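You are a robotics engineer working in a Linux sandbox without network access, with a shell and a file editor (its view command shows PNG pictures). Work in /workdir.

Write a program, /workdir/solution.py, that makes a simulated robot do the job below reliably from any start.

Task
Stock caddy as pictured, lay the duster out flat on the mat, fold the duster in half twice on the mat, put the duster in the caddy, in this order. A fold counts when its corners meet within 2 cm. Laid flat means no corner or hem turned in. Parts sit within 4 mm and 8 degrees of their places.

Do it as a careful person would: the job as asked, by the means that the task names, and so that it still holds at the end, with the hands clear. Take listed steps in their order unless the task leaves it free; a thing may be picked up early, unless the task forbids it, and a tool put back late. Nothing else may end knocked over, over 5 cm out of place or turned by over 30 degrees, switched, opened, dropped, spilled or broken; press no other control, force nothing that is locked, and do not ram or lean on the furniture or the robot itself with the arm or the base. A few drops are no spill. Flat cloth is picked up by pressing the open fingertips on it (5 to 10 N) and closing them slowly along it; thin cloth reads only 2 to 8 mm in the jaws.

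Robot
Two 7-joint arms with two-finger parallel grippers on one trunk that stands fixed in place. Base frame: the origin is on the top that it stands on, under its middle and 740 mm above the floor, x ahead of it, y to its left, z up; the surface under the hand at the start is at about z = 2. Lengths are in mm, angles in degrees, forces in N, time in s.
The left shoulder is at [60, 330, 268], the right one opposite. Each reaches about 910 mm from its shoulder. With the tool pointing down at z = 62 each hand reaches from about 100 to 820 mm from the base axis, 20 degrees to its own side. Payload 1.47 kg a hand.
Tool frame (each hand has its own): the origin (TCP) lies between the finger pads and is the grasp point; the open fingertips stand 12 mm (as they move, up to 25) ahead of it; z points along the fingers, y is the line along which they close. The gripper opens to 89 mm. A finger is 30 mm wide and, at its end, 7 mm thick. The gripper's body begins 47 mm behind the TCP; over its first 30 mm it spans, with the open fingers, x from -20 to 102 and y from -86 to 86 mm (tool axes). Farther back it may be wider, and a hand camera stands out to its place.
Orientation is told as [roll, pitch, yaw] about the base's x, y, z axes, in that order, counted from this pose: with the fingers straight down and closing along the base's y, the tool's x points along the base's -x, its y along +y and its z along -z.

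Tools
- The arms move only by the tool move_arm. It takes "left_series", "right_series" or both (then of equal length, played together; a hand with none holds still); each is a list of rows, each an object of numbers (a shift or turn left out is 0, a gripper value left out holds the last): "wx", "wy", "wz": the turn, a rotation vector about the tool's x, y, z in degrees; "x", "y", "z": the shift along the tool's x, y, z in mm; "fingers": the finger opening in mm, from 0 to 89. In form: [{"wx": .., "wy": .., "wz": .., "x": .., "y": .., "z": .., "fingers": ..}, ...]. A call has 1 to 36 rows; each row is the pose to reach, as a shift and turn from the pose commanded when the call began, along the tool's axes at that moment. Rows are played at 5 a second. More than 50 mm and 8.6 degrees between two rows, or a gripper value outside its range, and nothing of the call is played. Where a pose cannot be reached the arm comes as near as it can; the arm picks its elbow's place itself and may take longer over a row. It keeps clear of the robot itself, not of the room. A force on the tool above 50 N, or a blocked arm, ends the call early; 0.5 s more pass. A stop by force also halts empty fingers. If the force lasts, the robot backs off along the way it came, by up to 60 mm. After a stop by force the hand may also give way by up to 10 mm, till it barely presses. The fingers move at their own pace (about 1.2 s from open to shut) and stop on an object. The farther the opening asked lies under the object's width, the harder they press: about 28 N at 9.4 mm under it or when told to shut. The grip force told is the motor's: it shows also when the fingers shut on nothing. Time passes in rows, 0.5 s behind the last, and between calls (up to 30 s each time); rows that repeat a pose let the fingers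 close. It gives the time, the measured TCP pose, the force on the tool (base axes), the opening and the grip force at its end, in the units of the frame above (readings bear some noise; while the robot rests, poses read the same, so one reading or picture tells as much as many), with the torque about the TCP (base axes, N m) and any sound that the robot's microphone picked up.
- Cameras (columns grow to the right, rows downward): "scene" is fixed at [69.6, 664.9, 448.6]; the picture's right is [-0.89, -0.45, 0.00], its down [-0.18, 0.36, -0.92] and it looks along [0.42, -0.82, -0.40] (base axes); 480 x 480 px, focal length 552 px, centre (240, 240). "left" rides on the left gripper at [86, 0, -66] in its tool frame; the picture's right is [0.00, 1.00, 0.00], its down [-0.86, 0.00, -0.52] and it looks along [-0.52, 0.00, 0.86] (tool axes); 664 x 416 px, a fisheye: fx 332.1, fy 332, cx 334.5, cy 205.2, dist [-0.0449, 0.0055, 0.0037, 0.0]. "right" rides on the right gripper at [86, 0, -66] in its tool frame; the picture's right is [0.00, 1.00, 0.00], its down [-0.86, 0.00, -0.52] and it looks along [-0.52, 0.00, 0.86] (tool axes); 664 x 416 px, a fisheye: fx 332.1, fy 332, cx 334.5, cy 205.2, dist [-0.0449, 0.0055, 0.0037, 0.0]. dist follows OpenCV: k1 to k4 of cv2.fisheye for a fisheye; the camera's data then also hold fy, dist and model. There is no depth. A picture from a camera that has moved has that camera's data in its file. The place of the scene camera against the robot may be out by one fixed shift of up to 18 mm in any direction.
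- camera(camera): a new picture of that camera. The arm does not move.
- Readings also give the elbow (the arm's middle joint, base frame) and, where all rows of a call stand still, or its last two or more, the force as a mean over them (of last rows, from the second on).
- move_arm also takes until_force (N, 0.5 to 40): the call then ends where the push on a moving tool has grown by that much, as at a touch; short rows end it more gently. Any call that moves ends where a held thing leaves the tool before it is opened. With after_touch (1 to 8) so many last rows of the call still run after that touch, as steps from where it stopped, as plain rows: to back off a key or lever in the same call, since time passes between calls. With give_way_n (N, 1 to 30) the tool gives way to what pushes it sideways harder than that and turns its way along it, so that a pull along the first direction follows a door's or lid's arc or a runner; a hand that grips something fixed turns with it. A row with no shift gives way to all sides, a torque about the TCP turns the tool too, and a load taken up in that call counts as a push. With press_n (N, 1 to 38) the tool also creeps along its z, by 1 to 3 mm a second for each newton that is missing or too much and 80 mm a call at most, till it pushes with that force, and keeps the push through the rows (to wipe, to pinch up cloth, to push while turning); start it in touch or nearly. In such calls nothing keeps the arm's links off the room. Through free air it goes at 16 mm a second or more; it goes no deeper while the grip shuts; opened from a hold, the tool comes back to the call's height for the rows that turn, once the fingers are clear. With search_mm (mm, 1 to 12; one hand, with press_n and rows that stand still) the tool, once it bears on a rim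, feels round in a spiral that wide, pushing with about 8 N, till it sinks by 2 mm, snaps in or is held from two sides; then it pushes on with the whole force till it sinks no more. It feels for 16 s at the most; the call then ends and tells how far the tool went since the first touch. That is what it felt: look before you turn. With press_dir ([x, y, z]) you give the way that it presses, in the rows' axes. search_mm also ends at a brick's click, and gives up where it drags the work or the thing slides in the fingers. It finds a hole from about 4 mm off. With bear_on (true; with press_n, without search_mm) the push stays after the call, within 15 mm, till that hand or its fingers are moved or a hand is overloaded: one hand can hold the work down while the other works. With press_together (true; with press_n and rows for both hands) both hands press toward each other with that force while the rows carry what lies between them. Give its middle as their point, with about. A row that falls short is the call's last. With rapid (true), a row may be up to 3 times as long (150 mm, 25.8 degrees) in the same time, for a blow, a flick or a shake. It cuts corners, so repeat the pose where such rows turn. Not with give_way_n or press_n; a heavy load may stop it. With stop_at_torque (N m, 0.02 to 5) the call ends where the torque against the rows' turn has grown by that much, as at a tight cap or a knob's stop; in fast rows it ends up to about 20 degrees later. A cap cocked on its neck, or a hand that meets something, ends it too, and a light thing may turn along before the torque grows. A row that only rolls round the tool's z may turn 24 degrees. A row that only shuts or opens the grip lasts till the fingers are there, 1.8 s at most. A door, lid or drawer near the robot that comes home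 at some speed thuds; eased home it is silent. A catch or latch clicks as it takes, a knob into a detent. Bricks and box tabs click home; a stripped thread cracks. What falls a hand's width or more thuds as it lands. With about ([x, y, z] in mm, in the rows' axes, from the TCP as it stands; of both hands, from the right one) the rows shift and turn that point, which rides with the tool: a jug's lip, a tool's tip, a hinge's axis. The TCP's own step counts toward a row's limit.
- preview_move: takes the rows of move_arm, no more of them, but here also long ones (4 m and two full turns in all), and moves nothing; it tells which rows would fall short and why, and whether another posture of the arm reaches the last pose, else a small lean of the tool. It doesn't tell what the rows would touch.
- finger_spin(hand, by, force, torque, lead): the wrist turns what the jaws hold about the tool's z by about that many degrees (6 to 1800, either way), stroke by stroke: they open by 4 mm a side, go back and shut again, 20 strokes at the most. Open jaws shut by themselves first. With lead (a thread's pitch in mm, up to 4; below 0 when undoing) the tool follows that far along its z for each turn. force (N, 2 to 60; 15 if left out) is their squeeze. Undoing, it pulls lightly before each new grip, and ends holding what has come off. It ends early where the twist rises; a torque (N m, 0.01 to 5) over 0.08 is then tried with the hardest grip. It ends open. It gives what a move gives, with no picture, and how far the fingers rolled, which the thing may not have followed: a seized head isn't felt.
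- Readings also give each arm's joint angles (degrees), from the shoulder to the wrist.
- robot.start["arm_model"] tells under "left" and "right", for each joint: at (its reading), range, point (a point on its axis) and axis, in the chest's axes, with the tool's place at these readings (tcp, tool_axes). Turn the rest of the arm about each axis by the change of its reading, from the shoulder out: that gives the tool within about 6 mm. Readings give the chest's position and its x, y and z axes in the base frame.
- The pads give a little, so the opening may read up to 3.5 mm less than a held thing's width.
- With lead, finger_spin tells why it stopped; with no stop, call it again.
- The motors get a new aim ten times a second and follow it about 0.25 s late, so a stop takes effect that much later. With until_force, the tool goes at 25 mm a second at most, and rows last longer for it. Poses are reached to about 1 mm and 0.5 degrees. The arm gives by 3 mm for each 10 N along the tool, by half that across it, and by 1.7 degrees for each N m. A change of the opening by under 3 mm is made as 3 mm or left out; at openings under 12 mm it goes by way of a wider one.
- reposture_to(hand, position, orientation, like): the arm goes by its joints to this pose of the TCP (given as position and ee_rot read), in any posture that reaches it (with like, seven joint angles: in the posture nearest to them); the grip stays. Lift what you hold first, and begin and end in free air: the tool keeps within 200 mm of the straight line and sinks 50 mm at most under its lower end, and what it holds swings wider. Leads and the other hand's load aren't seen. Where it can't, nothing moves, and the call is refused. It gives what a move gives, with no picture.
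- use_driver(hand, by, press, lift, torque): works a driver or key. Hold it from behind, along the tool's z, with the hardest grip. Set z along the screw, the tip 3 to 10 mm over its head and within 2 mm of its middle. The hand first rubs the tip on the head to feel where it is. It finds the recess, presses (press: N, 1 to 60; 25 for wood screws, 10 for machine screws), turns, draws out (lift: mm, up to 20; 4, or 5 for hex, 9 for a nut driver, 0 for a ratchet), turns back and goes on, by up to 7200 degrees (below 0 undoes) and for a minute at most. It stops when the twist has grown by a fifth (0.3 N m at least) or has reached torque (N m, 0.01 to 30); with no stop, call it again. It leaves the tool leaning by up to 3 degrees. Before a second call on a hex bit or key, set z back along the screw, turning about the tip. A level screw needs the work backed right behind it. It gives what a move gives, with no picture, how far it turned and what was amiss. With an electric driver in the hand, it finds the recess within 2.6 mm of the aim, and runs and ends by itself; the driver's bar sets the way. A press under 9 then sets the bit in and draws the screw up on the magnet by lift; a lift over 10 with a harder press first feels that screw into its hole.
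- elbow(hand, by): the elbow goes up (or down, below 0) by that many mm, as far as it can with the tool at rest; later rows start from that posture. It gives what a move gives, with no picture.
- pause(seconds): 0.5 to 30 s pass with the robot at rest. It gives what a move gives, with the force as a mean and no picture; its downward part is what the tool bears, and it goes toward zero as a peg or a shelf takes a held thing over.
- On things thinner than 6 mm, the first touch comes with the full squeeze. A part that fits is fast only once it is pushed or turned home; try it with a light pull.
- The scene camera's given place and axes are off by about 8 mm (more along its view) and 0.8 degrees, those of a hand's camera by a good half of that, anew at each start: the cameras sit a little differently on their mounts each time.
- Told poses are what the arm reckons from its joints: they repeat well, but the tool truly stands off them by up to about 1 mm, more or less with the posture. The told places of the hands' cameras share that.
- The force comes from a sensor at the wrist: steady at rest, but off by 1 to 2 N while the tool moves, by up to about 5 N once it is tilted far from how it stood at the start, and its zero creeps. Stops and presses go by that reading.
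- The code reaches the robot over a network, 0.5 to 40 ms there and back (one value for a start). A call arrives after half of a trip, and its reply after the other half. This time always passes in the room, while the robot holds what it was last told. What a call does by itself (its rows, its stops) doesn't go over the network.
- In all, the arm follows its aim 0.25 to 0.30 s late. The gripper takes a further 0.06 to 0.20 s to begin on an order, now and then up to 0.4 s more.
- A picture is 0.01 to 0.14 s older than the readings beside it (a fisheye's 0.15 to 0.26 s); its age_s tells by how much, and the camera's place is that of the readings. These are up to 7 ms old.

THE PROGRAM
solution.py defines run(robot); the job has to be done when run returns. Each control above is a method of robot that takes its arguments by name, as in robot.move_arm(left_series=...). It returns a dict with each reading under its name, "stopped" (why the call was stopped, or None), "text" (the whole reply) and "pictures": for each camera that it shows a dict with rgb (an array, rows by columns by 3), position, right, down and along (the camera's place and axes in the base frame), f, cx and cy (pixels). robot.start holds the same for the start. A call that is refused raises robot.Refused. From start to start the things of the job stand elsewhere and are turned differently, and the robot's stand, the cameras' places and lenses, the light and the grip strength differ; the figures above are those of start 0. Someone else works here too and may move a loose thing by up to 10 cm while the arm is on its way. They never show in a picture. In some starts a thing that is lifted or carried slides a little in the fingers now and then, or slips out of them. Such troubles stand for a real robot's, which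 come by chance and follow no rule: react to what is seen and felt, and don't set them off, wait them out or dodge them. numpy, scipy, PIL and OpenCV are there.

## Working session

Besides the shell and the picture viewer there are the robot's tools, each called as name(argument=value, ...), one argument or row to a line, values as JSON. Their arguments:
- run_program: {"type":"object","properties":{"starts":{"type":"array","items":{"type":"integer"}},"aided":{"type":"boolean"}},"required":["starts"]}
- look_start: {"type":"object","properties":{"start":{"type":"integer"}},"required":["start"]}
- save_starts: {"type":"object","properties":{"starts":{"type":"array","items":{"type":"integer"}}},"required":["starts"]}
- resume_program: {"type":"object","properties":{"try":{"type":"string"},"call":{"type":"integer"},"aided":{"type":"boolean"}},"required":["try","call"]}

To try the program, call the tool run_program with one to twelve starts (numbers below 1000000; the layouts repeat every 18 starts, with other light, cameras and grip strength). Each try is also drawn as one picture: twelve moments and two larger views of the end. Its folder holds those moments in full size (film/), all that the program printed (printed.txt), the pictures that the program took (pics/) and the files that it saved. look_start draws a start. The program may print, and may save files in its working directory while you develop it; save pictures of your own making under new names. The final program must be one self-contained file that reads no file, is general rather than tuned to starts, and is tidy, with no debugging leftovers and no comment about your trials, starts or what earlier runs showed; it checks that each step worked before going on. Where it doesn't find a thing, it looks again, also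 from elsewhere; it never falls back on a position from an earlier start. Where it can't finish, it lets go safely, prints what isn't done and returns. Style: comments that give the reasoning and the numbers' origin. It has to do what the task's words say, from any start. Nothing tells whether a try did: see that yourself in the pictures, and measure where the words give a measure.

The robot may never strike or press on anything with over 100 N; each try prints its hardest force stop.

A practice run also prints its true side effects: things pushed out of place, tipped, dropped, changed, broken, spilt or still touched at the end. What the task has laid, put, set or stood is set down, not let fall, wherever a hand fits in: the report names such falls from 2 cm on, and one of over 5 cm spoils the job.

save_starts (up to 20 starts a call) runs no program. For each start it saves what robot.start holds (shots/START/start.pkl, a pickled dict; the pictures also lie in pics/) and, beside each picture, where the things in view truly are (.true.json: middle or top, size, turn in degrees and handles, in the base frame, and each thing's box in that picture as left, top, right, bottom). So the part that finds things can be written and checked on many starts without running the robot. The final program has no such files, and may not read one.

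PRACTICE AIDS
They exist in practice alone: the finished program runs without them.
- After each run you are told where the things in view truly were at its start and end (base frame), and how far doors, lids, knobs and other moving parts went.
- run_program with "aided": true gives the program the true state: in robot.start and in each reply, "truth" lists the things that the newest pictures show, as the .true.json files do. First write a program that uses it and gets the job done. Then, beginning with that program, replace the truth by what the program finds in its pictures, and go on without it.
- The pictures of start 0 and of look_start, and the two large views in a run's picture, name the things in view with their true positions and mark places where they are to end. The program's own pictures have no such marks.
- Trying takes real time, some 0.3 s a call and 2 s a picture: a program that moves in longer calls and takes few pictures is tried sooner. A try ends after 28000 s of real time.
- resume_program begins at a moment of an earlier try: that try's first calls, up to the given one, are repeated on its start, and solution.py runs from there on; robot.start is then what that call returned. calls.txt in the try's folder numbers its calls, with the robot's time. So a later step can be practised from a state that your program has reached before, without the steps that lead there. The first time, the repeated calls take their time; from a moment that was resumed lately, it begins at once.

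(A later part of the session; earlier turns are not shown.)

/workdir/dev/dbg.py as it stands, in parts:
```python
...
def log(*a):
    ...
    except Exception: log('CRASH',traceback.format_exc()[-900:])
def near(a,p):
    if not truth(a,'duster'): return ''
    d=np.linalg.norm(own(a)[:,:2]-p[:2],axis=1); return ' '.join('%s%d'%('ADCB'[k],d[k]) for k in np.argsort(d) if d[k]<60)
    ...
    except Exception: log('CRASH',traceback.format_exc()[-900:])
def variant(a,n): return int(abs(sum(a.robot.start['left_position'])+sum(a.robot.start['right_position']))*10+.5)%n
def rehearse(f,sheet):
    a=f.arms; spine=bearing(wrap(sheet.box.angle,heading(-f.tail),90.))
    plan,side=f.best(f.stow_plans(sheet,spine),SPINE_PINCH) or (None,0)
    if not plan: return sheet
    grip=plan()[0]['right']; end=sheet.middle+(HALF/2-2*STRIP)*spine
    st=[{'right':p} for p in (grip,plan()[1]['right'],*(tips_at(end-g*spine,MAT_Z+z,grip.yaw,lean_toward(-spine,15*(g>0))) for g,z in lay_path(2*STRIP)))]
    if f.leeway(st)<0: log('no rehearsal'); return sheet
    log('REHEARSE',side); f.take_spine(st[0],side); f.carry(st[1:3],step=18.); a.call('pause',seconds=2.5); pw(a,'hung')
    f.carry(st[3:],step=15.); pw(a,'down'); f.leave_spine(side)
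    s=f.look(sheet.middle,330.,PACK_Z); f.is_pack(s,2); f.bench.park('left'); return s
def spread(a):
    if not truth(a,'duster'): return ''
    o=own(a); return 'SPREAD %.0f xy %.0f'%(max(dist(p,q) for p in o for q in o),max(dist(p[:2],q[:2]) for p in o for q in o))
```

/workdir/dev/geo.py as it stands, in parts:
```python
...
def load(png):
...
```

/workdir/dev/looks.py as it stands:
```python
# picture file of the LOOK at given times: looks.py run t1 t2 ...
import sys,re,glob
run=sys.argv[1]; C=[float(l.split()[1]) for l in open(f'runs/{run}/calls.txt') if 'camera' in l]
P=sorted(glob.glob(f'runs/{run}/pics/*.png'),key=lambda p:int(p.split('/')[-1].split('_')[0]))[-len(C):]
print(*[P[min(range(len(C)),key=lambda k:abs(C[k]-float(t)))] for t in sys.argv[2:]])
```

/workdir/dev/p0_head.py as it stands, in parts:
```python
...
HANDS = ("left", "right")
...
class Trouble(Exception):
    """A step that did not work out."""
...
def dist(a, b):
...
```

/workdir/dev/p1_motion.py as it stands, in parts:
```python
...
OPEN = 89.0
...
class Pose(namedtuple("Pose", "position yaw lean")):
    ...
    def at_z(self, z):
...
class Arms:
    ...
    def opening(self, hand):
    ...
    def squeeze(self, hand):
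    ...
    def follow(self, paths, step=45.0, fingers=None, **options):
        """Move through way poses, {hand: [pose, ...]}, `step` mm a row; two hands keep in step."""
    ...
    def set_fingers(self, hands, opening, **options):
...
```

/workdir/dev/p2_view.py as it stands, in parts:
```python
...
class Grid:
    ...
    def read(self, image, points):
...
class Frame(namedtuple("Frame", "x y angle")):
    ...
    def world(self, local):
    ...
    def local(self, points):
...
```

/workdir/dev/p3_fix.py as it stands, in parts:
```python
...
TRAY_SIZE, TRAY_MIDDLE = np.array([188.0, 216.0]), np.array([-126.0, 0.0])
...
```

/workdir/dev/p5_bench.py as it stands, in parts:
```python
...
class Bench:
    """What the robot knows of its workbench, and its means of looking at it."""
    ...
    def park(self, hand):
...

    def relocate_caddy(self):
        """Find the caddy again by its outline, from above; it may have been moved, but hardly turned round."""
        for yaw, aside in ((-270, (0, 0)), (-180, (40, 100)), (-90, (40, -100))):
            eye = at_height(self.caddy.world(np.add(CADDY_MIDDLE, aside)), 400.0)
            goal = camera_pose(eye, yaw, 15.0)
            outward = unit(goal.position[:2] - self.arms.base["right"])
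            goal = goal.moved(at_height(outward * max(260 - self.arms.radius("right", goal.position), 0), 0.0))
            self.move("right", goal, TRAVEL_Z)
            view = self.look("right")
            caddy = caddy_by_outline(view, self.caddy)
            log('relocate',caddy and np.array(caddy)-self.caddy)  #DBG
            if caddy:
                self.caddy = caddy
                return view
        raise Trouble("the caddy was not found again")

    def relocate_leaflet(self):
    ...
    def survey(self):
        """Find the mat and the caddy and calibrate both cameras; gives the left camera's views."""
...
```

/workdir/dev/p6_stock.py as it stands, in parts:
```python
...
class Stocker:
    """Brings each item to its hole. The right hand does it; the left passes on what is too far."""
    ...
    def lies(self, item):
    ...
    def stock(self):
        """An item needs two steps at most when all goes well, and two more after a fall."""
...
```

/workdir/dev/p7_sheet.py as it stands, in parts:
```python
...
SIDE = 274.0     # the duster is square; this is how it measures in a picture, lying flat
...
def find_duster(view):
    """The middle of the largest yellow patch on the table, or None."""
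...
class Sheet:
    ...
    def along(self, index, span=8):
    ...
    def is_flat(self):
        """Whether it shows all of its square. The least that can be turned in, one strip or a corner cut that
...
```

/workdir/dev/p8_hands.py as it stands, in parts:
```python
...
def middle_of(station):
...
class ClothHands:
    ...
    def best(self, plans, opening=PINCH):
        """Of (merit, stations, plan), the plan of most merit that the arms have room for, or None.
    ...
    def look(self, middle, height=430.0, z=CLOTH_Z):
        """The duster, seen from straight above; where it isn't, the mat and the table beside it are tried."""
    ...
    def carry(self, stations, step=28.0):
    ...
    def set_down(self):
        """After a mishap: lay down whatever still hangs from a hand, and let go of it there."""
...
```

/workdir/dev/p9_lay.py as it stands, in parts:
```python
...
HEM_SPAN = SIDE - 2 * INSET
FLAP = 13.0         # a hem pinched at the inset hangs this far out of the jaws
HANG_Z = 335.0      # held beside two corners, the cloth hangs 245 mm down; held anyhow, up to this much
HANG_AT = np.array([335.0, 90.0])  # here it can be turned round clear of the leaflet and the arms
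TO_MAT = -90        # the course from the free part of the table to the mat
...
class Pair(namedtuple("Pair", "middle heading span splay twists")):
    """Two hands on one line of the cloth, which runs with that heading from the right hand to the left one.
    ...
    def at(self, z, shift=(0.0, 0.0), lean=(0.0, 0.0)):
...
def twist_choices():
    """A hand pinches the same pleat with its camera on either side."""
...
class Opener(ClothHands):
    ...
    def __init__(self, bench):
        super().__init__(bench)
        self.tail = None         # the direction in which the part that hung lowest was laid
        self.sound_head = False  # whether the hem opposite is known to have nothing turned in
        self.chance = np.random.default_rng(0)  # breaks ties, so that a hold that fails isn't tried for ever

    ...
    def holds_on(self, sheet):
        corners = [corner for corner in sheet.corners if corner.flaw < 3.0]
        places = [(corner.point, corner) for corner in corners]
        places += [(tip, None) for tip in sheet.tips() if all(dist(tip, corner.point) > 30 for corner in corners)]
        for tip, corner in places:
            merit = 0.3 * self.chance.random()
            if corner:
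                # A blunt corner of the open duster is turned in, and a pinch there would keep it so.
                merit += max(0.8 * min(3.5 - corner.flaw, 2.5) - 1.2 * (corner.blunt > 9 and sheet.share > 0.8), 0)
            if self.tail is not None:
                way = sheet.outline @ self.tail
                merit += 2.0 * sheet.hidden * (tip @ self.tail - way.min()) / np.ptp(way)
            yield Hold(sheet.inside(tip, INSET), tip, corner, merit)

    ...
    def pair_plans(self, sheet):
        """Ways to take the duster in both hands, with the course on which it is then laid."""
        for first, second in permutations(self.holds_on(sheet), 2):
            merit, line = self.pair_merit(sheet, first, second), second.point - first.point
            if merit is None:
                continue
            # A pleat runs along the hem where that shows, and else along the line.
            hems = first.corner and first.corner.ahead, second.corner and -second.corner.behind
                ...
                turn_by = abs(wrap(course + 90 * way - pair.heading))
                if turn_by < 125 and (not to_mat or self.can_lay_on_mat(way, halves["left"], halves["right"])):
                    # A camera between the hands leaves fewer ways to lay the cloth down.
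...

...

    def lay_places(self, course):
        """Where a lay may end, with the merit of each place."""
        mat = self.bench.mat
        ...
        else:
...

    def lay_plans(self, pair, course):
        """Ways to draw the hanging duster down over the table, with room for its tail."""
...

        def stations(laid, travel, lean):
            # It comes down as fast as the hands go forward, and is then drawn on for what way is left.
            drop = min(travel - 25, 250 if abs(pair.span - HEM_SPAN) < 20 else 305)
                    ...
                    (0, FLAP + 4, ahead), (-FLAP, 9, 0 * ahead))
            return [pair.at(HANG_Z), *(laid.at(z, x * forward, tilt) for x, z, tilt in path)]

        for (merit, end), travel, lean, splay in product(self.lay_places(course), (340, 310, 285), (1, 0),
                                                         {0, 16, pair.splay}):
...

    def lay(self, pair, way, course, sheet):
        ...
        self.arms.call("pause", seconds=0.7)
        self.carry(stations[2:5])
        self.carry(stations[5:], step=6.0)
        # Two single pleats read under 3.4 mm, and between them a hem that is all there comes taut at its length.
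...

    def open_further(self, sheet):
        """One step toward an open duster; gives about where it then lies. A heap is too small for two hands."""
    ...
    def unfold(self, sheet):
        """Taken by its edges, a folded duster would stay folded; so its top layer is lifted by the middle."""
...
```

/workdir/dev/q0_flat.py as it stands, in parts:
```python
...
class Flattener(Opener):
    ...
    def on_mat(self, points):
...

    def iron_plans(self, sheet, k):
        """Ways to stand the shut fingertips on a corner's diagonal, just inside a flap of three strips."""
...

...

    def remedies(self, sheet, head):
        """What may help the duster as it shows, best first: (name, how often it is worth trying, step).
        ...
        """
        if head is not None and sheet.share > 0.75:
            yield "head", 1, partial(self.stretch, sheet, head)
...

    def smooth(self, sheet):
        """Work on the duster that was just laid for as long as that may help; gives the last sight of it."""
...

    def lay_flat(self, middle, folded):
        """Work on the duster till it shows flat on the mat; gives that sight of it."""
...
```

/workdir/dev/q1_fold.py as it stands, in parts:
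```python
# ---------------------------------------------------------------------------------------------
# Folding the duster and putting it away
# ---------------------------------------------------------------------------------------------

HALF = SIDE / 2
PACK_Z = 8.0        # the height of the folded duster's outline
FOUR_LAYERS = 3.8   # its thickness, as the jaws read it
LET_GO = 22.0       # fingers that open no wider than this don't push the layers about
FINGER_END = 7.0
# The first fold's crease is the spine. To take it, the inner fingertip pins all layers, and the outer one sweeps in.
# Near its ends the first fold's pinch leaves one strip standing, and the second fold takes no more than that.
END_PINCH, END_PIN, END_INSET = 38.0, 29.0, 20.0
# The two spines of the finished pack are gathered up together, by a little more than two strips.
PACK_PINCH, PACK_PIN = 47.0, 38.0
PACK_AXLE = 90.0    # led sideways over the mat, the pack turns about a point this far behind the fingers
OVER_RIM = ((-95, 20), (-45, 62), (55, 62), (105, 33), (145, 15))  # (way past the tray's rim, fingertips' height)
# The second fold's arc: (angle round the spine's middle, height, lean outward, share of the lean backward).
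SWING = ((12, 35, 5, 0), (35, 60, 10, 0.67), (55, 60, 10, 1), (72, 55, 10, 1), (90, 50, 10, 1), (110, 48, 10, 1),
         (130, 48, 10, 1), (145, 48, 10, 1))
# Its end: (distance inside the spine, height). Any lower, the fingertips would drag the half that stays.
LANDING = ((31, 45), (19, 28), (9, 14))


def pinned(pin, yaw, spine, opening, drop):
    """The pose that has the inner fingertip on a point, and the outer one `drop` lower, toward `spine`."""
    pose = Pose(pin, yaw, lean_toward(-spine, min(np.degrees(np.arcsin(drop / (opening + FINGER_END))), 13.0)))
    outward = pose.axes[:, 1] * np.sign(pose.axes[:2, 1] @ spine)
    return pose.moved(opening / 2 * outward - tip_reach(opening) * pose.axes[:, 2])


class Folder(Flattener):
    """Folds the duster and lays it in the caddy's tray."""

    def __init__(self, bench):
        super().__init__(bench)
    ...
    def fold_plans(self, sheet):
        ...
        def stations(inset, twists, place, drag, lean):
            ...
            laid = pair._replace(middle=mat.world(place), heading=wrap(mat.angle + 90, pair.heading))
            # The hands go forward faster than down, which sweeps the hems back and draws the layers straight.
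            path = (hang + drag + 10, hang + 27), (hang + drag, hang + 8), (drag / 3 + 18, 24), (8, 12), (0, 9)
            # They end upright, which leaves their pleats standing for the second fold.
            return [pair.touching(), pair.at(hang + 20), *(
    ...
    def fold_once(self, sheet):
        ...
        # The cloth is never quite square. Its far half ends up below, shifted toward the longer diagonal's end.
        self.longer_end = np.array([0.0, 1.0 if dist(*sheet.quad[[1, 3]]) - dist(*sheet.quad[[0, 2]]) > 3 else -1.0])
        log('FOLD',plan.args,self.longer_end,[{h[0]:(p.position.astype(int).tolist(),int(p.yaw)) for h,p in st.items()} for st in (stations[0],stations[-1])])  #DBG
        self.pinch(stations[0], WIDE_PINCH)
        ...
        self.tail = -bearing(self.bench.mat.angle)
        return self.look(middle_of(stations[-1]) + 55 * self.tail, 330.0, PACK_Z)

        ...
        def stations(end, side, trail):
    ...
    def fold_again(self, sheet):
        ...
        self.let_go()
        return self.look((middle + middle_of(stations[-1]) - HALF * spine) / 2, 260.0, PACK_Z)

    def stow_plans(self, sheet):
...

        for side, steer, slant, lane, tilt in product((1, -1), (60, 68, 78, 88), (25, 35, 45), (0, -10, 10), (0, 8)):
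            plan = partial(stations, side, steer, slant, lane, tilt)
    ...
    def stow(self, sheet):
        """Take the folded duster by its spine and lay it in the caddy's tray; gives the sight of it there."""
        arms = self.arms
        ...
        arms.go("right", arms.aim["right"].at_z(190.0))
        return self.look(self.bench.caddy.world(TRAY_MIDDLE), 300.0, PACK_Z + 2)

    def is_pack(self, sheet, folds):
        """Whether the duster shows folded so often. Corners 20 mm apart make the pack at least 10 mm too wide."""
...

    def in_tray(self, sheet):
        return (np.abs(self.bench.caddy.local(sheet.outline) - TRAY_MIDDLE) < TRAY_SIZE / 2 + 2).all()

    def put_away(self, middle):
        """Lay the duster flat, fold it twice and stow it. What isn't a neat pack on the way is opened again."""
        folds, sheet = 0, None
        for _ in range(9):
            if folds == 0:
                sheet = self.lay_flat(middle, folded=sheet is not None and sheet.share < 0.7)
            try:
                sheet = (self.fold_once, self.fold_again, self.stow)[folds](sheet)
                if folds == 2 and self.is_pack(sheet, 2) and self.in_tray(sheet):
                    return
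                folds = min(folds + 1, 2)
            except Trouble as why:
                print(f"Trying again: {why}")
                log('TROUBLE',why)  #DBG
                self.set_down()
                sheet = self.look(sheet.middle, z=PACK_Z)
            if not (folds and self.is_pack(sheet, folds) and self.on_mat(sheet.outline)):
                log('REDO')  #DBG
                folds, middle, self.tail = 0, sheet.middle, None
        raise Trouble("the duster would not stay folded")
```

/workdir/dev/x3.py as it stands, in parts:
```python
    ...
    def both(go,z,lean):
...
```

```bash
cd /workdir && mkdir -p dev/bak84 && cp dev/p[0-9]_*.py dev/q[0-9]_*.py dev/dbg.py dev/bak84/ && python3 - <<'E'
import re
def sub(f,a,b):
    s=open(f).read(); assert s.count(a)==1,(f,a,s.count(a)); open(f,'w').write(s.replace(a,b))
def cut(f,a,b,new=''):
    s=open(f).read(); i=s.index(a); j=s.index(b,i) if b else len(s); open(f,'w').write(s[:i]+new+s[j:])
q0,q1,p9='dev/q0_flat.py','dev/q1_fold.py','dev/p9_lay.py'
cut(q0,'    def iron_plans','    def remedies')
cut(q0,'        if head is not None and sheet.share > 0.75','    def smooth','''        if head is not None and sheet.share > 0.72:
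            yield "head", 1, partial(self.stretch, sheet, head)
        if sheet.share > 0.8:
            yield "draw", 3, partial(self.draw, sheet)
        if sheet.share > 0.85 and self.on_mat(sheet.middle) and all(sheet.sharp):
            # A hem is drawn taut itself, and less firmly the two that it pulls along.
            short = np.maximum(SIDE - 8 - sheet.hems, 0)
            hems = sorted(range(4), key=lambda k: -short[k] - 0.7 * (short[k - 1] + short[k - 3]))
            for hem in hems:
                yield hem, 1, partial(self.stretch, sheet, hem)
            yield "shortest", 1, partial(self.stretch, sheet, hems[0])

''')
cut(q0,'    def lay_flat',None,'\n')
# lay
sub(p9,'''        self.chance = np''','''        self.last_share = 0.0    # how much of it showed before it was last taken up
        self.chance = np''')
sub(p9,'''        for tip, corner in places:
''','''        # Where the last step gained nothing, the corners in sight are the wrong ones; the tail hides others.
        tail_merit = 6.0 if sheet.share < min(self.last_share + 0.06, 0.6) else 2.0 * sheet.hidden
        for tip, corner in places:
''')
sub(p9,'merit += 2.0 * sheet.hidden * (tip','merit += tail_merit * (tip')
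sub(p9,'''        self.tail = None
        self.carry(stations[1:3])''','''        self.tail, self.last_share = None, sheet.share
        self.carry(stations[1:3])''')
sub(p9,'''        self.tail = None
        self.carry(stations[1:])''','''        self.tail, self.last_share = None, sheet.share
        self.carry(stations[1:])''')
cut(p9,'                if turn_by < 125 and','    def lay_places','''                if turn_by < 125 and (not to_mat or self.can_lay_on_mat(way, splay > 0, *halves.values())):
                    # A camera between the hands leaves fewer ways to lay the cloth down.
                    cramped = 0.3 * ((halves["left"] == 0) + (halves["right"] != 0))
                    # The hem that leads now is likely to be taken the same way round for the way to the mat.
                    dead_end = not any(self.can_lay_on_mat(way, False, *both.values()) for both in twist_choices())
                    yield (merit + promise * to_mat - splay / 16 - turn_by / 200 - cramped - 2.5 * dead_end,
                           partial(self.lift_stations, pair, course + 90 * way), (pair, way, course))

    @cache
    def can_lay_on_mat(self, way, splayed, *twists):
        pair = Pair(HANG_AT, TO_MAT + 90 * way, HEM_SPAN + 8 - 22 * splayed, 16 * splayed, dict(zip(HANDS, twists)))
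        return bool(self.best(self.lay_plans(pair, TO_MAT)))

''')
cut(p9,'            # It comes down as fast as','            return [pair.at(HANG_Z)','''            # Hung from a hem, its tail touches with the hands at 225 to 255 mm. Through that range they glide, which
            # sweeps the tail back before it can buckle under. Then they come down as fast as they go forward.
            by_hem = abs(pair.span - HEM_SPAN) < 20
            drop = 260 if by_hem else min(travel - 25, 305)
            glide, sink = (min(travel - 207, 105), 34) if by_hem else (10, 10)
            path = ((-travel, HANG_Z, lean * back), (5 - travel, drop, lean * back),
                    (5 - travel + glide, drop - sink, lean * back),
                    (glide + drop - sink - travel - 24, FLAP + 16, lean * back), (0, FLAP + 12, ahead),
                    # Dragged on, the flap would be turned in; so the hands come down backward, which turns it out.
                    (0, FLAP + 4, ahead), (-FLAP, 9, 0 * ahead))
''')
sub(p9,'''        self.carry(stations[2:5])
        self.carry(stations[5:], step=6.0)''','''        self.carry(stations[2:-2])
        self.carry(stations[-2:], step=6.0)''')
sub(p9,'(340, 310, 285), (1, 0)','(360, 335, 310, 285), (1, 0)')
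# fold
sub(q1,'''            # The hands go forward faster than down, which sweeps the hems back and draws the layers straight.
            path = (hang + drag + 10, hang + 27), (hang + drag, hang + 8), (drag / 3 + 18, 24), (8, 12), (0, 9)
''','''            # The hands glide as the hems touch, which sweeps those back, and then draw the layers straight.
            path = ((hang + drag + 10, hang + 27), (hang + drag, hang - 1), (hang + drag / 5, hang - 16),
                    (drag / 3 + 18, 24), (8, 12), (0, 9))
''')
sub(q1,'''        self.longer_end = np.array([0.0, 1.0 if dist(*sheet.quad[[1, 3]]) - dist(*sheet.quad[[0, 2]]) > 3 else -1.0])
''','''        # In doubt it is taken to be the right end, which leaves the pack better placed for the way to the caddy.
        skew = dist(*sheet.quad[[1, 3]]) - dist(*sheet.quad[[0, 2]])
        self.longer_end = np.array([0.0, 1.0 if skew > 7 else -1.0])
        log('skew %.1f'%skew)  #DBG
''')
sub(q1,"return self.look(middle_of(stations[-1]) + 55 * self.tail, 330.0, PACK_Z)","return middle_of(stations[-1]) + 55 * self.tail")
sub(q1,"return self.look((middle + middle_of(stations[-1]) - HALF * spine) / 2, 260.0, PACK_Z)","return (middle + middle_of(stations[-1]) - HALF * spine) / 2")
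sub(q1,"return self.look(self.bench.caddy.world(TRAY_MIDDLE), 300.0, PACK_Z + 2)","return self.bench.caddy.world(TRAY_MIDDLE)")
sub(q1,'''lay it in the caddy's tray; gives the sight of it there."""''','''lay it in the caddy's tray."""''')
sub(q1,"(25, 35, 45), (0, -10, 10)","(25, 35, 45, 60), (0, -10, 10)")
cut(q1,'    def is_pack',None,'''    def in_tray(self, sheet):
        return (np.abs(self.bench.caddy.local(sheet.outline) - TRAY_MIDDLE) < TRAY_SIZE / 2 + 2).all()

    def is_pack(self, sheet, folds):
        """Whether the duster shows neatly folded so often.

        Corners 20 mm apart make the pack about 8 mm too wide, or leave a twentieth of the rectangle round it empty.
        In the tray the pleat by which it was led takes up some more.
        """
        spare, fill = np.sort(sheet.size) - (HALF, SIDE / folds), sheet.share * SIDE ** 2 / np.prod(sheet.size)
        most, least_fill = (10.0, 0.94) if self.in_tray(sheet) else (8.0, 0.955)
        log('  PACK',folds,spare.round(),round(fill,3),sheet.blunt.round(),spread(self.arms))  #DBG
        return -10 < spare.min() and spare.max() < most and fill > least_fill

    def put_away(self, middle):
        """Lay the duster flat, fold it twice and stow it, looking after each step.

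        A step gives about where the duster then lies. What is no neat pack on the way is opened again, and so is
        one that a step fails on three times running.
        """
        folds = mishaps = 0
        folds = getattr(self,'start_folds',0)  #DBG
        while self.arms.reading["t"] < PATIENCE:
            try:
                sheet = self.look(middle, (330.0, 280.0)[folds - 1], PACK_Z) if folds else self.smooth(self.look(middle))
                middle, good = sheet.middle, self.is_pack(sheet, folds) if folds else sheet.is_flat()
                if getattr(self,'start_folds',0): self.start_folds=good=0  #DBG
                if good and folds == 2 and self.in_tray(sheet):
                    return
                if good and self.on_mat(sheet.outline) and mishaps < 3:
                    middle, folds = (self.fold_once, self.fold_again, self.stow)[folds](sheet), min(folds + 1, 2)
                else:
                    if folds: log('REDO')  #DBG
                    middle, folds = self.unfold(sheet) if folds and sheet.share < 0.7 else self.open_further(sheet), 0
                mishaps = 0
            except Trouble as why:
                print(f"Trying again: {why}")
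                log('TROUBLE',why)  #DBG
                mishaps += 1
                self.set_down()
        raise Trouble("it would not " + ("stay folded" if folds else "lie flat on the mat"))


''')
sub(q1,'HALF = SIDE / 2\n','PATIENCE = 5000.0   # seconds; opening and folding the duster takes about 800, so this allows for several goes\nHALF = SIDE / 2\n')
open('dev/q2_run.py','w').write('''# ---------------------------------------------------------------------------------------------
# The job
# ---------------------------------------------------------------------------------------------

def run(robot):
    bench = Bench(robot)
    hands = Folder(bench)
    to_do = ["stocking the caddy", "folding the duster and putting it in the caddy"]
    try:
        views = bench.survey()
        log('t',bench.arms.reading['t'],bench.mat,bench.caddy,bench.leaflet)  #DBG
        pickle.dump((bench.mounts,tuple(bench.mat),tuple(bench.caddy)),open('state.pkl','wb'))  #DBG
        Stocker(bench, views).stock()
        to_do.pop(0)
        bench.relocate_leaflet()
        log('STOCKED',bench.arms.reading['t'],bench.leaflet)  #DBG
        middle = find_duster(views[0])
        hands.put_away(bench.mat.world((0, 350)) if middle is None else middle)
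        log('DONE',bench.arms.reading['t'])  #DBG
        again(hands)  #DBG
        to_do.pop(0)
    except Trouble as why:
        print(f"Giving up: {why}")
        log('GIVEUP',why)  #DBG
    finally:
        if to_do:
            print("Not done: " + "; ".join(to_do))
        if bench.leaflet:  # the hands move only where the bench is known
            with suppress(Trouble):
                if to_do:
                    hands.set_down()
                for hand in HANDS:
                    bench.park(hand)
''')
E
grep -n 'set_down\|def park' dev/q2_run.py dev/p8_hands.py; cat dev/t21.py dev/t10.py
```

```text
dev/q2_run.py:31:                    hands.set_down()
dev/p8_hands.py:219:    def set_down(self):
import sys; sys.path.insert(0,'dev')
from t10 import *
for mat in ((347,-150),(347,-250),(297,-200),(297,-250),(247,-200)):
    b=Bench(R(0)); b.leaflet=(-240,212); b.mat=Frame(*mat,0); b.caddy=Frame(mat[0]+67,mat[1]-325,0); f=Folder(b); print('MAT',mat)
    def T(name,plans,o):
        t=time.time(); pl=f.best(plans,o)
        print(' ',name,pl and (pl.args,D(pl()[0]),D(pl()[-1]),'room %.0f'%f.leeway(pl(),o)),'%.1fs'%(time.time()-t)); return pl
    pl=T('fold',f.fold_plans(Fake(f.place())),41.)
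    if not pl: continue
    f.tail=np.array([-1.,0]); c=middle_of(pl()[-1])+(-52,0)
    for e in (1,-1):
        f.longer_end=np.array([0.,e]); pl=T('swing %d'%e,f.swing_plans(Fake(c,0,(137,274))),38.)
        pl=T(' stow',f.stow_plans(Fake(c+(0,-68*e),0,(137,137))),0.); pl and print('     ',[tuple(s['right'].position[:2].astype(int).tolist()) for s in pl()[10::3]])
# feasibility of all cloth plans for each place of the mat
import sys; sys.path.insert(0,'dev')
from t5 import *
import time
class R:
    def __init__(s,st): s.start=pickle.load(open(f'shots/{st}/start.pkl','rb'))
class Fake(Sheet):
    def __init__(s,c,ang=0,size=(274,274)):
        s.box=Frame(*c,ang); s.size=np.array(size,float); s.middle=np.array(c,float); s.share=0.98
        s.quad=s.box.world(np.array([(1,-1),(1,1),(-1,1),(-1,-1)])*s.size/2); s.outline=Sheet.evenly(np.vstack([np.linspace(s.quad[k],s.quad[(k+1)%4],200) for k in range(4)]))
        s.grid=Grid(s.middle-300,s.middle+300,1.); s.mask=(np.abs(s.box.local(s.grid.points))<s.size/2).all(-1); s.depth=ndimage.distance_transform_edt(s.mask)
        s.corners=s.find_corners(); s.sharp=[True]*4; s.hidden=0; s.blunt=np.zeros(4)
def D(st): return {h[0]:(*p.position.astype(int).tolist(),int(p.yaw),int(np.linalg.norm(p.lean))) for h,p in st.items()}
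def hems(f,s):
    out={}
    plans=list(f.pair_plans(s))
    for k in range(4):
        mid=(s.quad[k]+s.quad[(k+1)%4])/2
        t=time.time(); pl=f.best([p for p in plans if dist(p[2][0].middle,mid)<40])
        out['flnr'[k]]=pl and (pl[1],pl[2],pl[0].splay)
    return out
if __name__=='__main__':
  for mat in ((347,-150),(347,-250),(297,-200),(297,-250),(247,-200)):
    b=Bench(R(0)); b.leaflet=(-240,212); b.mat=Frame(*mat,0); b.caddy=Frame(mat[0]+67,mat[1]-325,0); f=Folder(b); print('MAT',mat)
    if 'lay' in sys.argv:
      for way,course in ((1,0),(-1,180),(1,-90),(-1,-90)):
        out=[]
        for tw in twist_choices():
            t=time.time(); pl=f.best(f.lay_plans(Pair(HANG_AT,course+90*way,238.,0,tw),course))
            out.append(pl and (*pl.args[0].middle.astype(int).tolist(),pl.args[0].splay,*pl.args[1:],'%.1fs'%(time.time()-t)))
        print(' lay',way,course,*out)
        ok=[o for o in out[2:]+out[:2] if o]
        if not ok: continue
        c=np.array(ok[0][:2])-95*bearing(course); s=Fake(c)
        print('   stretch',[(pl:=f.best(f.stretch_plans(s,w),0.)) and (pl.args[0],pl.args[3]) for w in range(4)],'next',hems(f,s))
        if course==-90:
            for k in range(4):
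                t=time.time(); st=f.best(f.draw_plans(s),0.)
                print('   draw %.1fs'%(time.time()-t),c.round(),st and (D(st[0]),D(st[1])))
                if not st: break
                c=c+middle_of(st[1])-middle_of(st[0]); s=Fake(c)
                if f.on_mat(s.outline): break
    if 'fold' in sys.argv:
      s=Fake(f.place()); print(' stretch',[bool(f.best(f.stretch_plans(s,w),0.)) for w in range(4)],'next',hems(f,s))
      print(' iron',[(pl:=f.best(f.iron_plans(s,k),OPEN)) and pl[0][0] for k in range(4)])
      if 'only' in sys.argv: continue
      def fold(opening,readings,*choices):
          t=time.time(); pl=f.best(f.fold_plans(*choices,opening),min(opening,50))
          if not pl: print(' fold',opening,None); return None
          st=pl(); print(' fold',opening,pl.args,D(st[0]),D(st[-1]),'%.0f %.0f %.1fs'%(f.leeway(st,min(opening,50)),f.leeway(st[:1],opening),time.time()-t)); return pl.args
      f.fold=fold
      A1=f.fold_once(s)
      if not A1: continue
      for V in (0,1):
        import lib; lib.variant=lambda a,n:V
        A=f.fold_again(Fake(b.mat.world(A1[4]),0,(274,137)))
      if not A: continue
      pl=f.best(f.stow_plans(Fake(b.mat.world(A[4]),0,(137,137)),bearing(A[2]-90*A[3])),44.); pl=pl and pl[0]; print(' stow',pl and (pl.args,D(pl()[0]),D(pl()[4]),D(pl()[-1]),'%.0f'%f.leeway(pl(),44.)))
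```

```bash
cd /workdir && python3 - <<'E'
def sub(f,a,b):
    s=open(f).read(); assert s.count(a)==1,(f,a,s.count(a)); open(f,'w').write(s.replace(a,b))
def cut(f,a,b,new=''):
    s=open(f).read(); i=s.index(a); j=s.index(b,i) if b else len(s); open(f,'w').write(s[:i]+new+s[j:])
cut('dev/q2_run.py','        if bench.leaflet:',None,'        bench.withdraw()\n\n')
sub('dev/q2_run.py','    hands = Folder(bench)\n','')
sub('dev/q2_run.py','''        hands.put_away(bench''','''        Folder(bench).put_away(bench''')
sub('dev/q2_run.py','again(hands)','again(bench)')
sub('dev/p5_bench.py','    def relocate_caddy','''    def withdraw(self):
        """Put down by touch whatever a hand still holds, and park both."""
        arms = self.arms
        for hand in HANDS:
            with suppress(Trouble):
                if arms.opening(hand) > 0.9 and arms.squeeze(hand) > 3:
                    arms.follow({hand: [arms.aim[hand].at_z(25.0)]}, step=5.0, until_force=3.0)
                    arms.set_fingers([hand], min(arms.opening(hand) + 20, OPEN))
                self.park(hand)

    def relocate_caddy''')
cut('dev/dbg.py','def run(robot):','def near(')
cut('dev/dbg.py','def run(robot):','def variant','''_run=run
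def run(robot):
    import traceback; log("clock",time.strftime("%H:%M:%S"))
    try: (globals().get('drive') or _run)(robot)
    except TimeUp: log('TIMEUP')
    except Exception: log('CRASH',traceback.format_exc()[-900:])
AGAIN=False
def again(b):
    while AGAIN:
        f=Folder(b); f.start_folds=2; f.put_away(b.caddy.world(TRAY_MIDDLE)); log('DONE',b.arms.reading['t'])
''')
cut('dev/dbg.py','def rehearse','def spread')
open('dev/d5.py','w').write('AGAIN=True\nCAP=4500\n')
E
sh dev/mk.sh dev/d5.py; cat dev/t5.py | head -8; cat dev/lib.py; cat dev/mock.py; (python3 dev/t21.py > /tmp/t21.txt 2>&1 &  python3 dev/t23.py > /tmp/t23.txt 2>&1; wait); cut -c1-250 /tmp/t21.txt /tmp/t23.txt
```

```text
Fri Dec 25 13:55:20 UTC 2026
import sys; sys.path.insert(0,'dev')
from lib import *
import pickle
def mounts_of(png):
    st=png.split('/')[1].split('start')[1]
    fs=[png.split('/pics')[0]+'/state.pkl']+sorted(glob.glob(f'runs/*_start{st}/state.pkl'))[::-1]
    fs=[f for f in fs if os.path.exists(f)]
    return pickle.load(open(fs[0],'rb'))[0] if fs else MOUNTS
import glob,json,sys,os
_d=os.path.dirname(os.path.abspath(__file__))
for _f in sorted(glob.glob(_d+'/[pq][0-9]_*.py')): exec(compile(open(_f).read(),_f,'exec'))
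def loadpic(png):
    c=json.load(open(png[:-4]+'.json')); c['rgb']=cv2.imread(png)[:,:,::-1].copy()
    for k in('position','right','down','along'): c[k]=np.array(c[k],float)
    return c
def u8(im): return (np.clip(im,0,1)*255).astype(np.uint8)
def save(name,ims,nc=2):
    H=max(i.shape[0] for i in ims); W=max(i.shape[1] for i in ims)
    M=np.zeros((H*-(-len(ims)//nc),W*nc,3),np.uint8)
    for k,i in enumerate(ims): M[k//nc*H:k//nc*H+i.shape[0],k%nc*W:k%nc*W+i.shape[1]]=i
    cv2.imwrite(name,M[:,:,::-1])
np.set_printoptions(precision=2,suppress=True,linewidth=200)
def log(*a): print(*a)
MOUNTS={'left':np.array([4.2,-1.46,1.71,-.18,.27,.17]),'right':np.array([7.41,3.21,3.9,-.55,-.43,.15])}
def topdown(png,c,half=220,cell=0.8,z=3,mount=None):
    v=View(loadpic(png),MOUNTS['left' if 'left' in png else 'right'] if mount is None else mount)
    g=Grid(np.array(c[:2])-half,np.array(c[:2])+half,cell)
    return u8(g.draw(v,v.rgb,z)).copy(),g,v
# a stand-in robot that goes where it is told; catches slips in the code
import sys; sys.path.insert(0,'dev')
from t5 import *
import lib, time, collections
import solution as S
S.log=lambda *a: print('   ',*[str(x)[:150] for x in a]) if 'v' in sys.argv else None
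class Mock:
    class Refused(Exception): pass
    def __init__(s,st):
        s.start=pickle.load(open(f'shots/{st}/start.pkl','rb')); s.r={k:v for k,v in s.start.items() if k not in('arm_model','truth')}; s.r['stopped']=None; s.n=collections.Counter(); s.arms=None; s.thick=2.2
    def put(s,h,p,ax):
        s.r[h+'_position']=list(p); s.r[h+'_ee_rot']=list(Rotation.from_matrix(ax@TOOL_DOWN).as_euler('xyz',degrees=True))
        q=list(s.r[h+'_joint angles']); pose=Pose.from_axes(p,ax); side=1 if h=='left' else -1
        q[6]=side*wrap(pose.yaw-s.arms.mid_yaw(h,pose.position)); q[2]=q[4]=0; s.r[h+'_joint angles']=q
    def move_arm(s,**k):
        for h in HANDS:
            rows=k.get(h+'_series')
            if not rows: continue
            assert 1<=len(rows)<=36; import json; json.dumps(rows)
            prev=np.zeros(3); pr=np.eye(3)
            for r in rows:
                d=np.array([r.get(c,0) for c in 'xyz']); R=turn([r.get(c,0) for c in ('wx','wy','wz')])
                assert dist(d,prev)<=50 and np.degrees(Rotation.from_matrix(pr.T@R).magnitude())<=8.6,(h,d,prev); prev,pr=d,R
                if 'fingers' in r: assert 0<=r['fingers']<=89; s.r[h+'_opening']=max(r['fingers'],s.thick)
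            a=s.arms.aim[h]; p=a.position+a.axes@d
            if 'until_force' in k and p[2]<28: p[2]=28
            s.put(h,p,a.axes@R)
        s.r['t']+=.5+.2*len(rows or k['left_series']); return dict(s.r)
    def pause(s,seconds): s.r['t']+=seconds; return dict(s.r)
    def reposture_to(s,**k): return dict(s.r)
    def camera(s,camera): return s.start
def sheet_of(png,z=3):
    v=S.View(loadpic(png),mounts_of(png)['left' if 'left' in png else 'right']); return S.Sheet(v,S.find_duster(v),z)
def bench(run):
    st=int(run.split('start')[1]); r=Mock(st%18); b=S.Bench(r); r.arms=b.arms
    m,mat,caddy=pickle.load(open(f'runs/{run}/state.pkl','rb')); b.mat=S.Frame(*mat); b.caddy=S.Frame(*caddy); b.leaflet=(-240,212); b.relocate_caddy=lambda:None
    for h in HANDS: r.put(h,b.parking(h).position,b.parking(h).axes); b.arms.aim[h]=b.parking(h)
    return b
if __name__=='__main__':
    import subprocess,re
    run=sys.argv[1]; b=bench(run); f=S.Folder(b)
    pics=subprocess.run(['python3','dev/looks.py',run,*re.findall(r'LOOK [\d.]+ t (\d+)',open(f'runs/{run}/log.txt',errors='ignore').read())[:int(os.environ.get('N',14))]],capture_output=True,text=True).stdout.split()
    sheets=[sheet_of(p) for p in pics]; print([round(s.share,2) for s in sheets])
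    for i,s in enumerate(sheets):
        f.look=lambda *a:s
        def attempt(name,fn):
            t=time.time(); t0=b.arms.reading['t']
            try: r=fn(); r='none' if r is None else 'ok'
            except S.Trouble as why: r=str(why)
            print(i,round(s.share,2),name,r,'%.1fs cpu %.0f sim'%(time.time()-t,b.arms.reading['t']-t0))
        if s.share>.75:
            for name,most,step in f.remedies(s,0): attempt(name,step)
        if s.is_flat() and f.on_mat(s.outline): attempt('fold1',lambda:f.fold_once(s))
        elif f.is_pack(s,1): attempt('fold2',lambda:f.fold_again(s))
        elif f.is_pack(s,2) and f.on_mat(s.outline): b.arms.robot.thick=4; attempt('stow',lambda:f.stow(s)); b.arms.robot.thick=2.2
        else: attempt('open',lambda:f.open_further(s))
    attempt('set_down',f.set_down)
MAT (347, -150)
  fold ((18, {'left': 180.0, 'right': 180.0}, (65, 24), 60, 20.0), {'l': (353, -25, 28, 270, 0), 'r': (353, -263, 28, 270, 0)}, {'l': (412, -7, 36, 270, 0), 'r': (412, -245, 36, 270, 0)}, 'room 11') 0.5s
  swing 1 ((1, 1, 15), {'r': (419, -9, 27, -270, 1)}, {'r': (428, -246, 37, -90, 19)}, 'room 33') 0.0s
   stow ((-1, 78, 25, -10, 0), {'r': (415, -194, 26, -90, 4)}, {'r': (278, -537, 39, -180, 14)}, 'room 5') 1.6s
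      [(329, -309), (313, -343), (297, -378), (281, -412), (278, -446), (278, -480), (278, -514)]
  swing -1 ((-1, -1, 15), {'r': (419, -243, 27, -90, 1)}, {'r': (428, -5, 37, -270, 19)}, 'room 33') 0.0s
   stow ((-1, 68, 25, -10, 0), {'r': (415, -57, 26, -90, 4)}, {'r': (278, -537, 39, -180, 14)}, 'room 8') 1.3s
      [(346, -190), (330, -226), (313, -262), (296, -298), (279, -334), (278, -370), (278, -406), (278, -441), (278, -477), (278, -513)]
MAT (347, -250)
  fold ((18, {'left': 0.0, 'right': 0.0}, (65, 24), 60, 20.0), {'l': (353, -125, 28, 90, 0), 'r': (353, -363, 28, 90, 0)}, {'l': (412, -107, 36, 90, 0), 'r': (412, -345, 36, 90, 0)}, 'room 10') 0.8s
  swing 1 ((1, 1, 15), {'r': (419, -109, 27, -270, 1)}, {'r': (428, -346, 37, -90, 19)}, 'room 43') 0.0s
   stow ((1, 68, 35, 0, 0), {'r': (415, -294, 26, -270, 4)}, {'r': (288, -637, 39, -360, 14)}, 'room 4') 1.5s
      [(346, -426), (323, -460), (300, -493), (288, -526), (288, -559), (288, -593), (288, -626)]
  swing -1 ((-1, -1, 15), {'r': (419, -343, 27, -89, 1)}, {'r': (428, -105, 37, -270, 19)}, 'room 43') 0.1s
   stow ((-1, 68, 25, -10, 0), {'r': (415, -158, 26, -90, 4)}, {'r': (278, -637, 39, -180, 14)}, 'room 8') 1.3s
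      [(346, -290), (330, -326), (313, -362), (296, -398), (279, -434), (278, -470), (278, -506), (278, -541), (278, -577), (278, -613)]
MAT (297, -200)
  fold ((30, {'left': 0.0, 'right': 0.0}, (105, 24), 60, 20.0), {'l': (306, -83, 28, 90, 0), 'r': (306, -297, 28, 90, 0)}, {'l': (402, -69, 36, 90, 0), 'r': (402, -283, 36, 90, 0)}, 'room 18') 0.7s
  swing 1 ((1, 1, 15), {'r': (409, -59, 27, -270, 1)}, {'r': (418, -296, 37, -90, 19)}, 'room 25') 0.0s
   stow ((-1, 88, 25, -10, 0), {'r': (405, -244, 26, -90, 4)}, {'r': (228, -587, 39, -180, 14)}, 'room 4') 1.1s
      [(303, -343), (288, -376), (272, -410), (257, -443), (241, -476), (228, -509), (228, -543), (228, -576)]
  swing -1 ((-1, -1, 15), {'r': (409, -293, 27, -90, 1)}, {'r': (418, -55, 37, -270, 19)}, 'room 25') 0.1s
   stow ((-1, 68, 25, -10, 0), {'r': (405, -108, 26, -90, 4)}, {'r': (228, -587, 39, -180, 14)}, 'room 5') 1.6s
      [(336, -240), (320, -276), (303, -312), (286, -348), (269, -384), (253, -420), (236, -456), (228, -491), (228, -527), (228, -563)]
MAT (297, -250)
  fold ((18, {'left': 0.0, 'right': 0.0}, (125, 24), 60, 20.0), {'l': (303, -125, 28, 90, 0), 'r': (303, -363, 28, 90, 0)}, {'l': (422, -107, 36, 90, 0), 'r': (422, -345, 36, 90, 0)}, 'room 14') 0.8s
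  swing 1 ((1, 1, 15), {'r': (429, -109, 27, -270, 1)}, {'r': (438, -346, 37, -90, 19)}, 'room 7') 0.1s
   stow ((1, 78, 45, 0, 0), {'r': (425, -294, 26, -270, 4)}, {'r': (238, -637, 39, -360, 14)}, 'room 0') 1.2s
      [(339, -409), (305, -443), (271, -478), (238, -512), (238, -546), (238, -580), (238, -614)]
  swing -1 ((-1, -1, 15), {'r': (429, -343, 27, -90, 1)}, {'r': (438, -105, 37, -270, 19)}, 'room 7') 0.1s
   stow ((-1, 68, 35, -10, 0), {'r': (425, -158, 26, -90, 4)}, {'r': (228, -637, 39, -180, 14)}, 'room 5') 2.3s
      [(356, -290), (331, -326), (306, -362), (281, -398), (256, -434), (231, -470), (228, -506), (228, -541), (228, -577), (228, -613)]
MAT (247, -200)
  fold ((18, {'left': 0.0, 'right': 0.0}, (125, 24), 40, 20.0), {'l': (271, -57, 28, 90, 0), 'r': (271, -295, 28, 90, 0)}, {'l': (372, -57, 36, 90, 0), 'r': (372, -295, 36, 90, 0)}, 'room 3') 1.5s
  swing 1 ((1, 1, 15), {'r': (379, -59, 27, -270, 1)}, {'r': (388, -296, 37, -90, 19)}, 'room 7') 0.1s
   stow ((-1, 88, 35, -10, 0), {'r': (375, -244, 26, -90, 4)}, {'r': (178, -587, 39, -180, 14)}, 'room 1') 1.5s
      [(273, -343), (250, -376), (226, -410), (203, -443), (180, -476), (178, -509), (178, -543), (178, -576)]
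  swing -1 ((-1, -1, 15), {'r': (379, -293, 27, -90, 1)}, {'r': (388, -55, 37, -270, 19)}, 'room 7') 0.1s
   stow ((-1, 68, 35, -10, 0), {'r': (375, -108, 26, -90, 4)}, {'r': (178, -587, 39, -180, 14)}, 'room 3') 3.7s
      [(306, -240), (281, -276), (270, -311), (255, -351), (221, -389), (187, -424), (178, -456), (178, -491), (178, -527), (178, -563)]
MAT (347, -150)
   1 [0.0, 0.0] [-10. -32.] 0 (285, 0) room 2
   1 [180.0, 0.0] [-10. -32.] 0 (285, 0) room 2
   1 [180.0, 180.0] [-10. -32.] 0 (285, 0) room 2
   -1 [0.0, 0.0] [-10.  18.] 0 (360, 1) room 10
   -1 [180.0, 0.0] [-10.  18.] 0 (360, 1) room 10
   -1 [180.0, 180.0] [ 5. 18.] 0 (360, 1) room 6
   from (400, 80) (array([285.,  80.]), 90, {'left': 0.0, 'right': 0.0}, (-1, -90))
   from (360, 60) (array([245.,  60.]), 90, {'left': 0.0, 'right': 0.0}, (-1, -90))
   from (380, 40) (array([265.,  40.]), 90, {'left': 0.0, 'right': 0.0}, (-1, -90))
MAT (347, -250)
   1 [0.0, 0.0] [20. 18.] 0 (310, 0) room 4
   1 [180.0, 0.0] [-10.  68.] 0 (285, 0) room 2
   1 [180.0, 180.0] [-10.  68.] 0 (285, 0) room 2
   -1 [0.0, 0.0] [-10. 118.] 0 (360, 1) room 10
   -1 [180.0, 0.0] [-10. 118.] 0 (360, 1) room 10
   -1 [180.0, 180.0] [20. 93.] 0 (360, 1) room 1
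   from (400, 80) (array([285.,  80.]), 90, {'left': 0.0, 'right': 0.0}, (-1, -90))
   from (360, 60) (array([245.,  60.]), 90, {'left': 0.0, 'right': 0.0}, (-1, -90))
   from (380, 40) (array([265.,  40.]), 90, {'left': 0.0, 'right': 0.0}, (-1, -90))
MAT (297, -200)
   -1 [0.0, 0.0] [ 5. 68.] 0 (360, 1) room 5
   from (400, 80) (array([285.,  80.]), 90, {'left': 0.0, 'right': 0.0}, (-1, -90))
   from (360, 60) (array([245.,  60.]), 90, {'left': 0.0, 'right': 0.0}, (-1, -90))
   from (380, 40) (array([265.,  40.]), 90, {'left': 0.0, 'right': 0.0}, (-1, -90))
MAT (297, -250)
   1 [180.0, 180.0] [-10.  93.] 0 (285, 0) room 1
   -1 [0.0, 0.0] [  5. 118.] 0 (360, 1) room 5
   from (400, 80) (array([285.,  80.]), 90, {'left': 0.0, 'right': 0.0}, (-1, -90))
   from (360, 60) (array([245.,  60.]), 90, {'left': 0.0, 'right': 0.0}, (-1, -90))
   from (380, 40) (array([265.,  40.]), 90, {'left': 0.0, 'right': 0.0}, (-1, -90))
MAT (247, -200)
   -1 [0.0, 0.0] [ 5. 68.] 0 (310, 0) room 2
   from (400, 80) (array([285.,  80.]), 90, {'left': 0.0, 'right': 0.0}, (-1, -90))
   from (360, 60) (array([245.,  60.]), 90, {'left': 0.0, 'right': 0.0}, (-1, -90))
   from (380, 40) (array([265.,  40.]), 90, {'left': 0.0, 'right': 0.0}, (-1, -90))
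```

```bash
cd /workdir && grep -h 'relocate \[' runs/*/log.txt | awk '{$1="";print}' | sed 's/.*relocate//' | python3 -c "
import sys,numpy as np
A=np.array([[float(x) for x in l.strip(' []\n').split()] for l in sys.stdin]); print(len(A)); print(A[np.abs(A[:,:2]).max(1)>6])"; python3 - <<'E'
import glob,pickle,numpy as np
S={}
for f in sorted(glob.glob('/workdir/runs/*/state.pkl')):
    m,mat,c=pickle.load(open(f,'rb')); S[int(f.split('start')[1].split('/')[0])]=(np.round(mat,1),np.round(np.subtract(c,mat),1))
for k in sorted(S): print(k,*S[k])
E
cd /workdir; N=12 python3 dev/mock.py 062_start2 2>&1 | tail -32
```

```text
16
[]
0 [ 3.464e+02 -1.519e+02  1.000e-01] [  67.1 -323.5    0. ]
1 [ 3.470e+02 -2.508e+02  1.000e-01] [ 6.750e+01 -3.239e+02  1.000e-01]
2 [ 2.961e+02 -2.023e+02  1.000e-01] [  67.  -323.6   -0. ]
3 [ 2.978e+02 -2.008e+02  1.000e-01] [  66.9 -324.1    0. ]
4 [ 3.473e+02 -2.501e+02 -2.000e-01] [ 6.62e+01 -3.25e+02  1.00e-01]
5 [ 349.8 -249.6    0. ] [ 6.67e+01 -3.25e+02  1.00e-01]
6 [ 3.476e+02 -2.502e+02 -2.000e-01] [ 6.640e+01 -3.245e+02  2.000e-01]
7 [ 3.483e+02 -1.485e+02 -2.000e-01] [  66.  -326.2   -0. ]
8 [ 2.974e+02 -2.506e+02 -1.000e-01] [ 6.610e+01 -3.248e+02  1.000e-01]
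9 [ 2.476e+02 -2.005e+02  1.000e-01] [ 6.690e+01 -3.238e+02  1.000e-01]
10 [ 3.483e+02 -1.515e+02  1.000e-01] [  66.8 -323.7    0. ]
11 [ 346.7 -151.2    0. ] [  66.9 -324.1   -0. ]
12 [ 347.1 -252.5    0. ] [ 6.720e+01 -3.245e+02  1.000e-01]
13 [ 3.473e+02 -2.503e+02  1.000e-01] [ 6.780e+01 -3.247e+02  2.000e-01]
14 [ 3.487e+02 -1.515e+02  1.000e-01] [  66.5 -323.9   -0. ]
15 [ 350.  -151.4   -0.5] [ 6.420e+01 -3.241e+02  1.000e-01]
[0.24, 0.35, 0.66, 0.89, 0.96, 0.94, 0.86, 0.95, 0.97, 0.5, 0.26, 0.26]
0 0.24 open ok 0.2s cpu 26 sim
1 0.35 open ok 4.7s cpu 49 sim
2 0.66 open ok 9.8s cpu 42 sim
3 0.89 head none 0.1s cpu 0 sim
3 0.89 draw none 0.0s cpu 0 sim
3 0.89 open there is no room to lay the duster down 0.9s cpu 34 sim
4 0.96 head none 0.1s cpu 0 sim
4 0.96 draw none 0.0s cpu 0 sim
4 0.96 open there is no room to lay the duster down 0.8s cpu 34 sim
5 0.94 head none 0.1s cpu 0 sim
5 0.94 draw none 0.0s cpu 0 sim
5 0.94 open there is no room to lay the duster down 0.8s cpu 27 sim
6 0.86 head ok 0.0s cpu 23 sim
6 0.86 draw ok 0.2s cpu 17 sim
6 0.86 open ok 1.0s cpu 41 sim
7 0.95 head ok 0.1s cpu 23 sim
7 0.95 draw ok 0.2s cpu 16 sim
7 0.95 open there is no room to lay the duster down 0.8s cpu 33 sim
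8 0.97 head ok 0.1s cpu 23 sim
8 0.97 draw none 0.0s cpu 0 sim
8 0.97 0 ok 0.0s cpu 13 sim
8 0.97 3 none 0.1s cpu 0 sim
8 0.97 1 ok 0.1s cpu 17 sim
8 0.97 2 none 0.1s cpu 0 sim
8 0.97 shortest ok 0.0s cpu 17 sim
8 0.97 fold1 ok 0.3s cpu 37 sim
9 0.5 fold2 ok 0.1s cpu 31 sim
10 0.26 stow ok 1.2s cpu 31 sim
11 0.26 stow ok 1.7s cpu 28 sim
11 0.26 set_down none 0.0s cpu 3 sim
```

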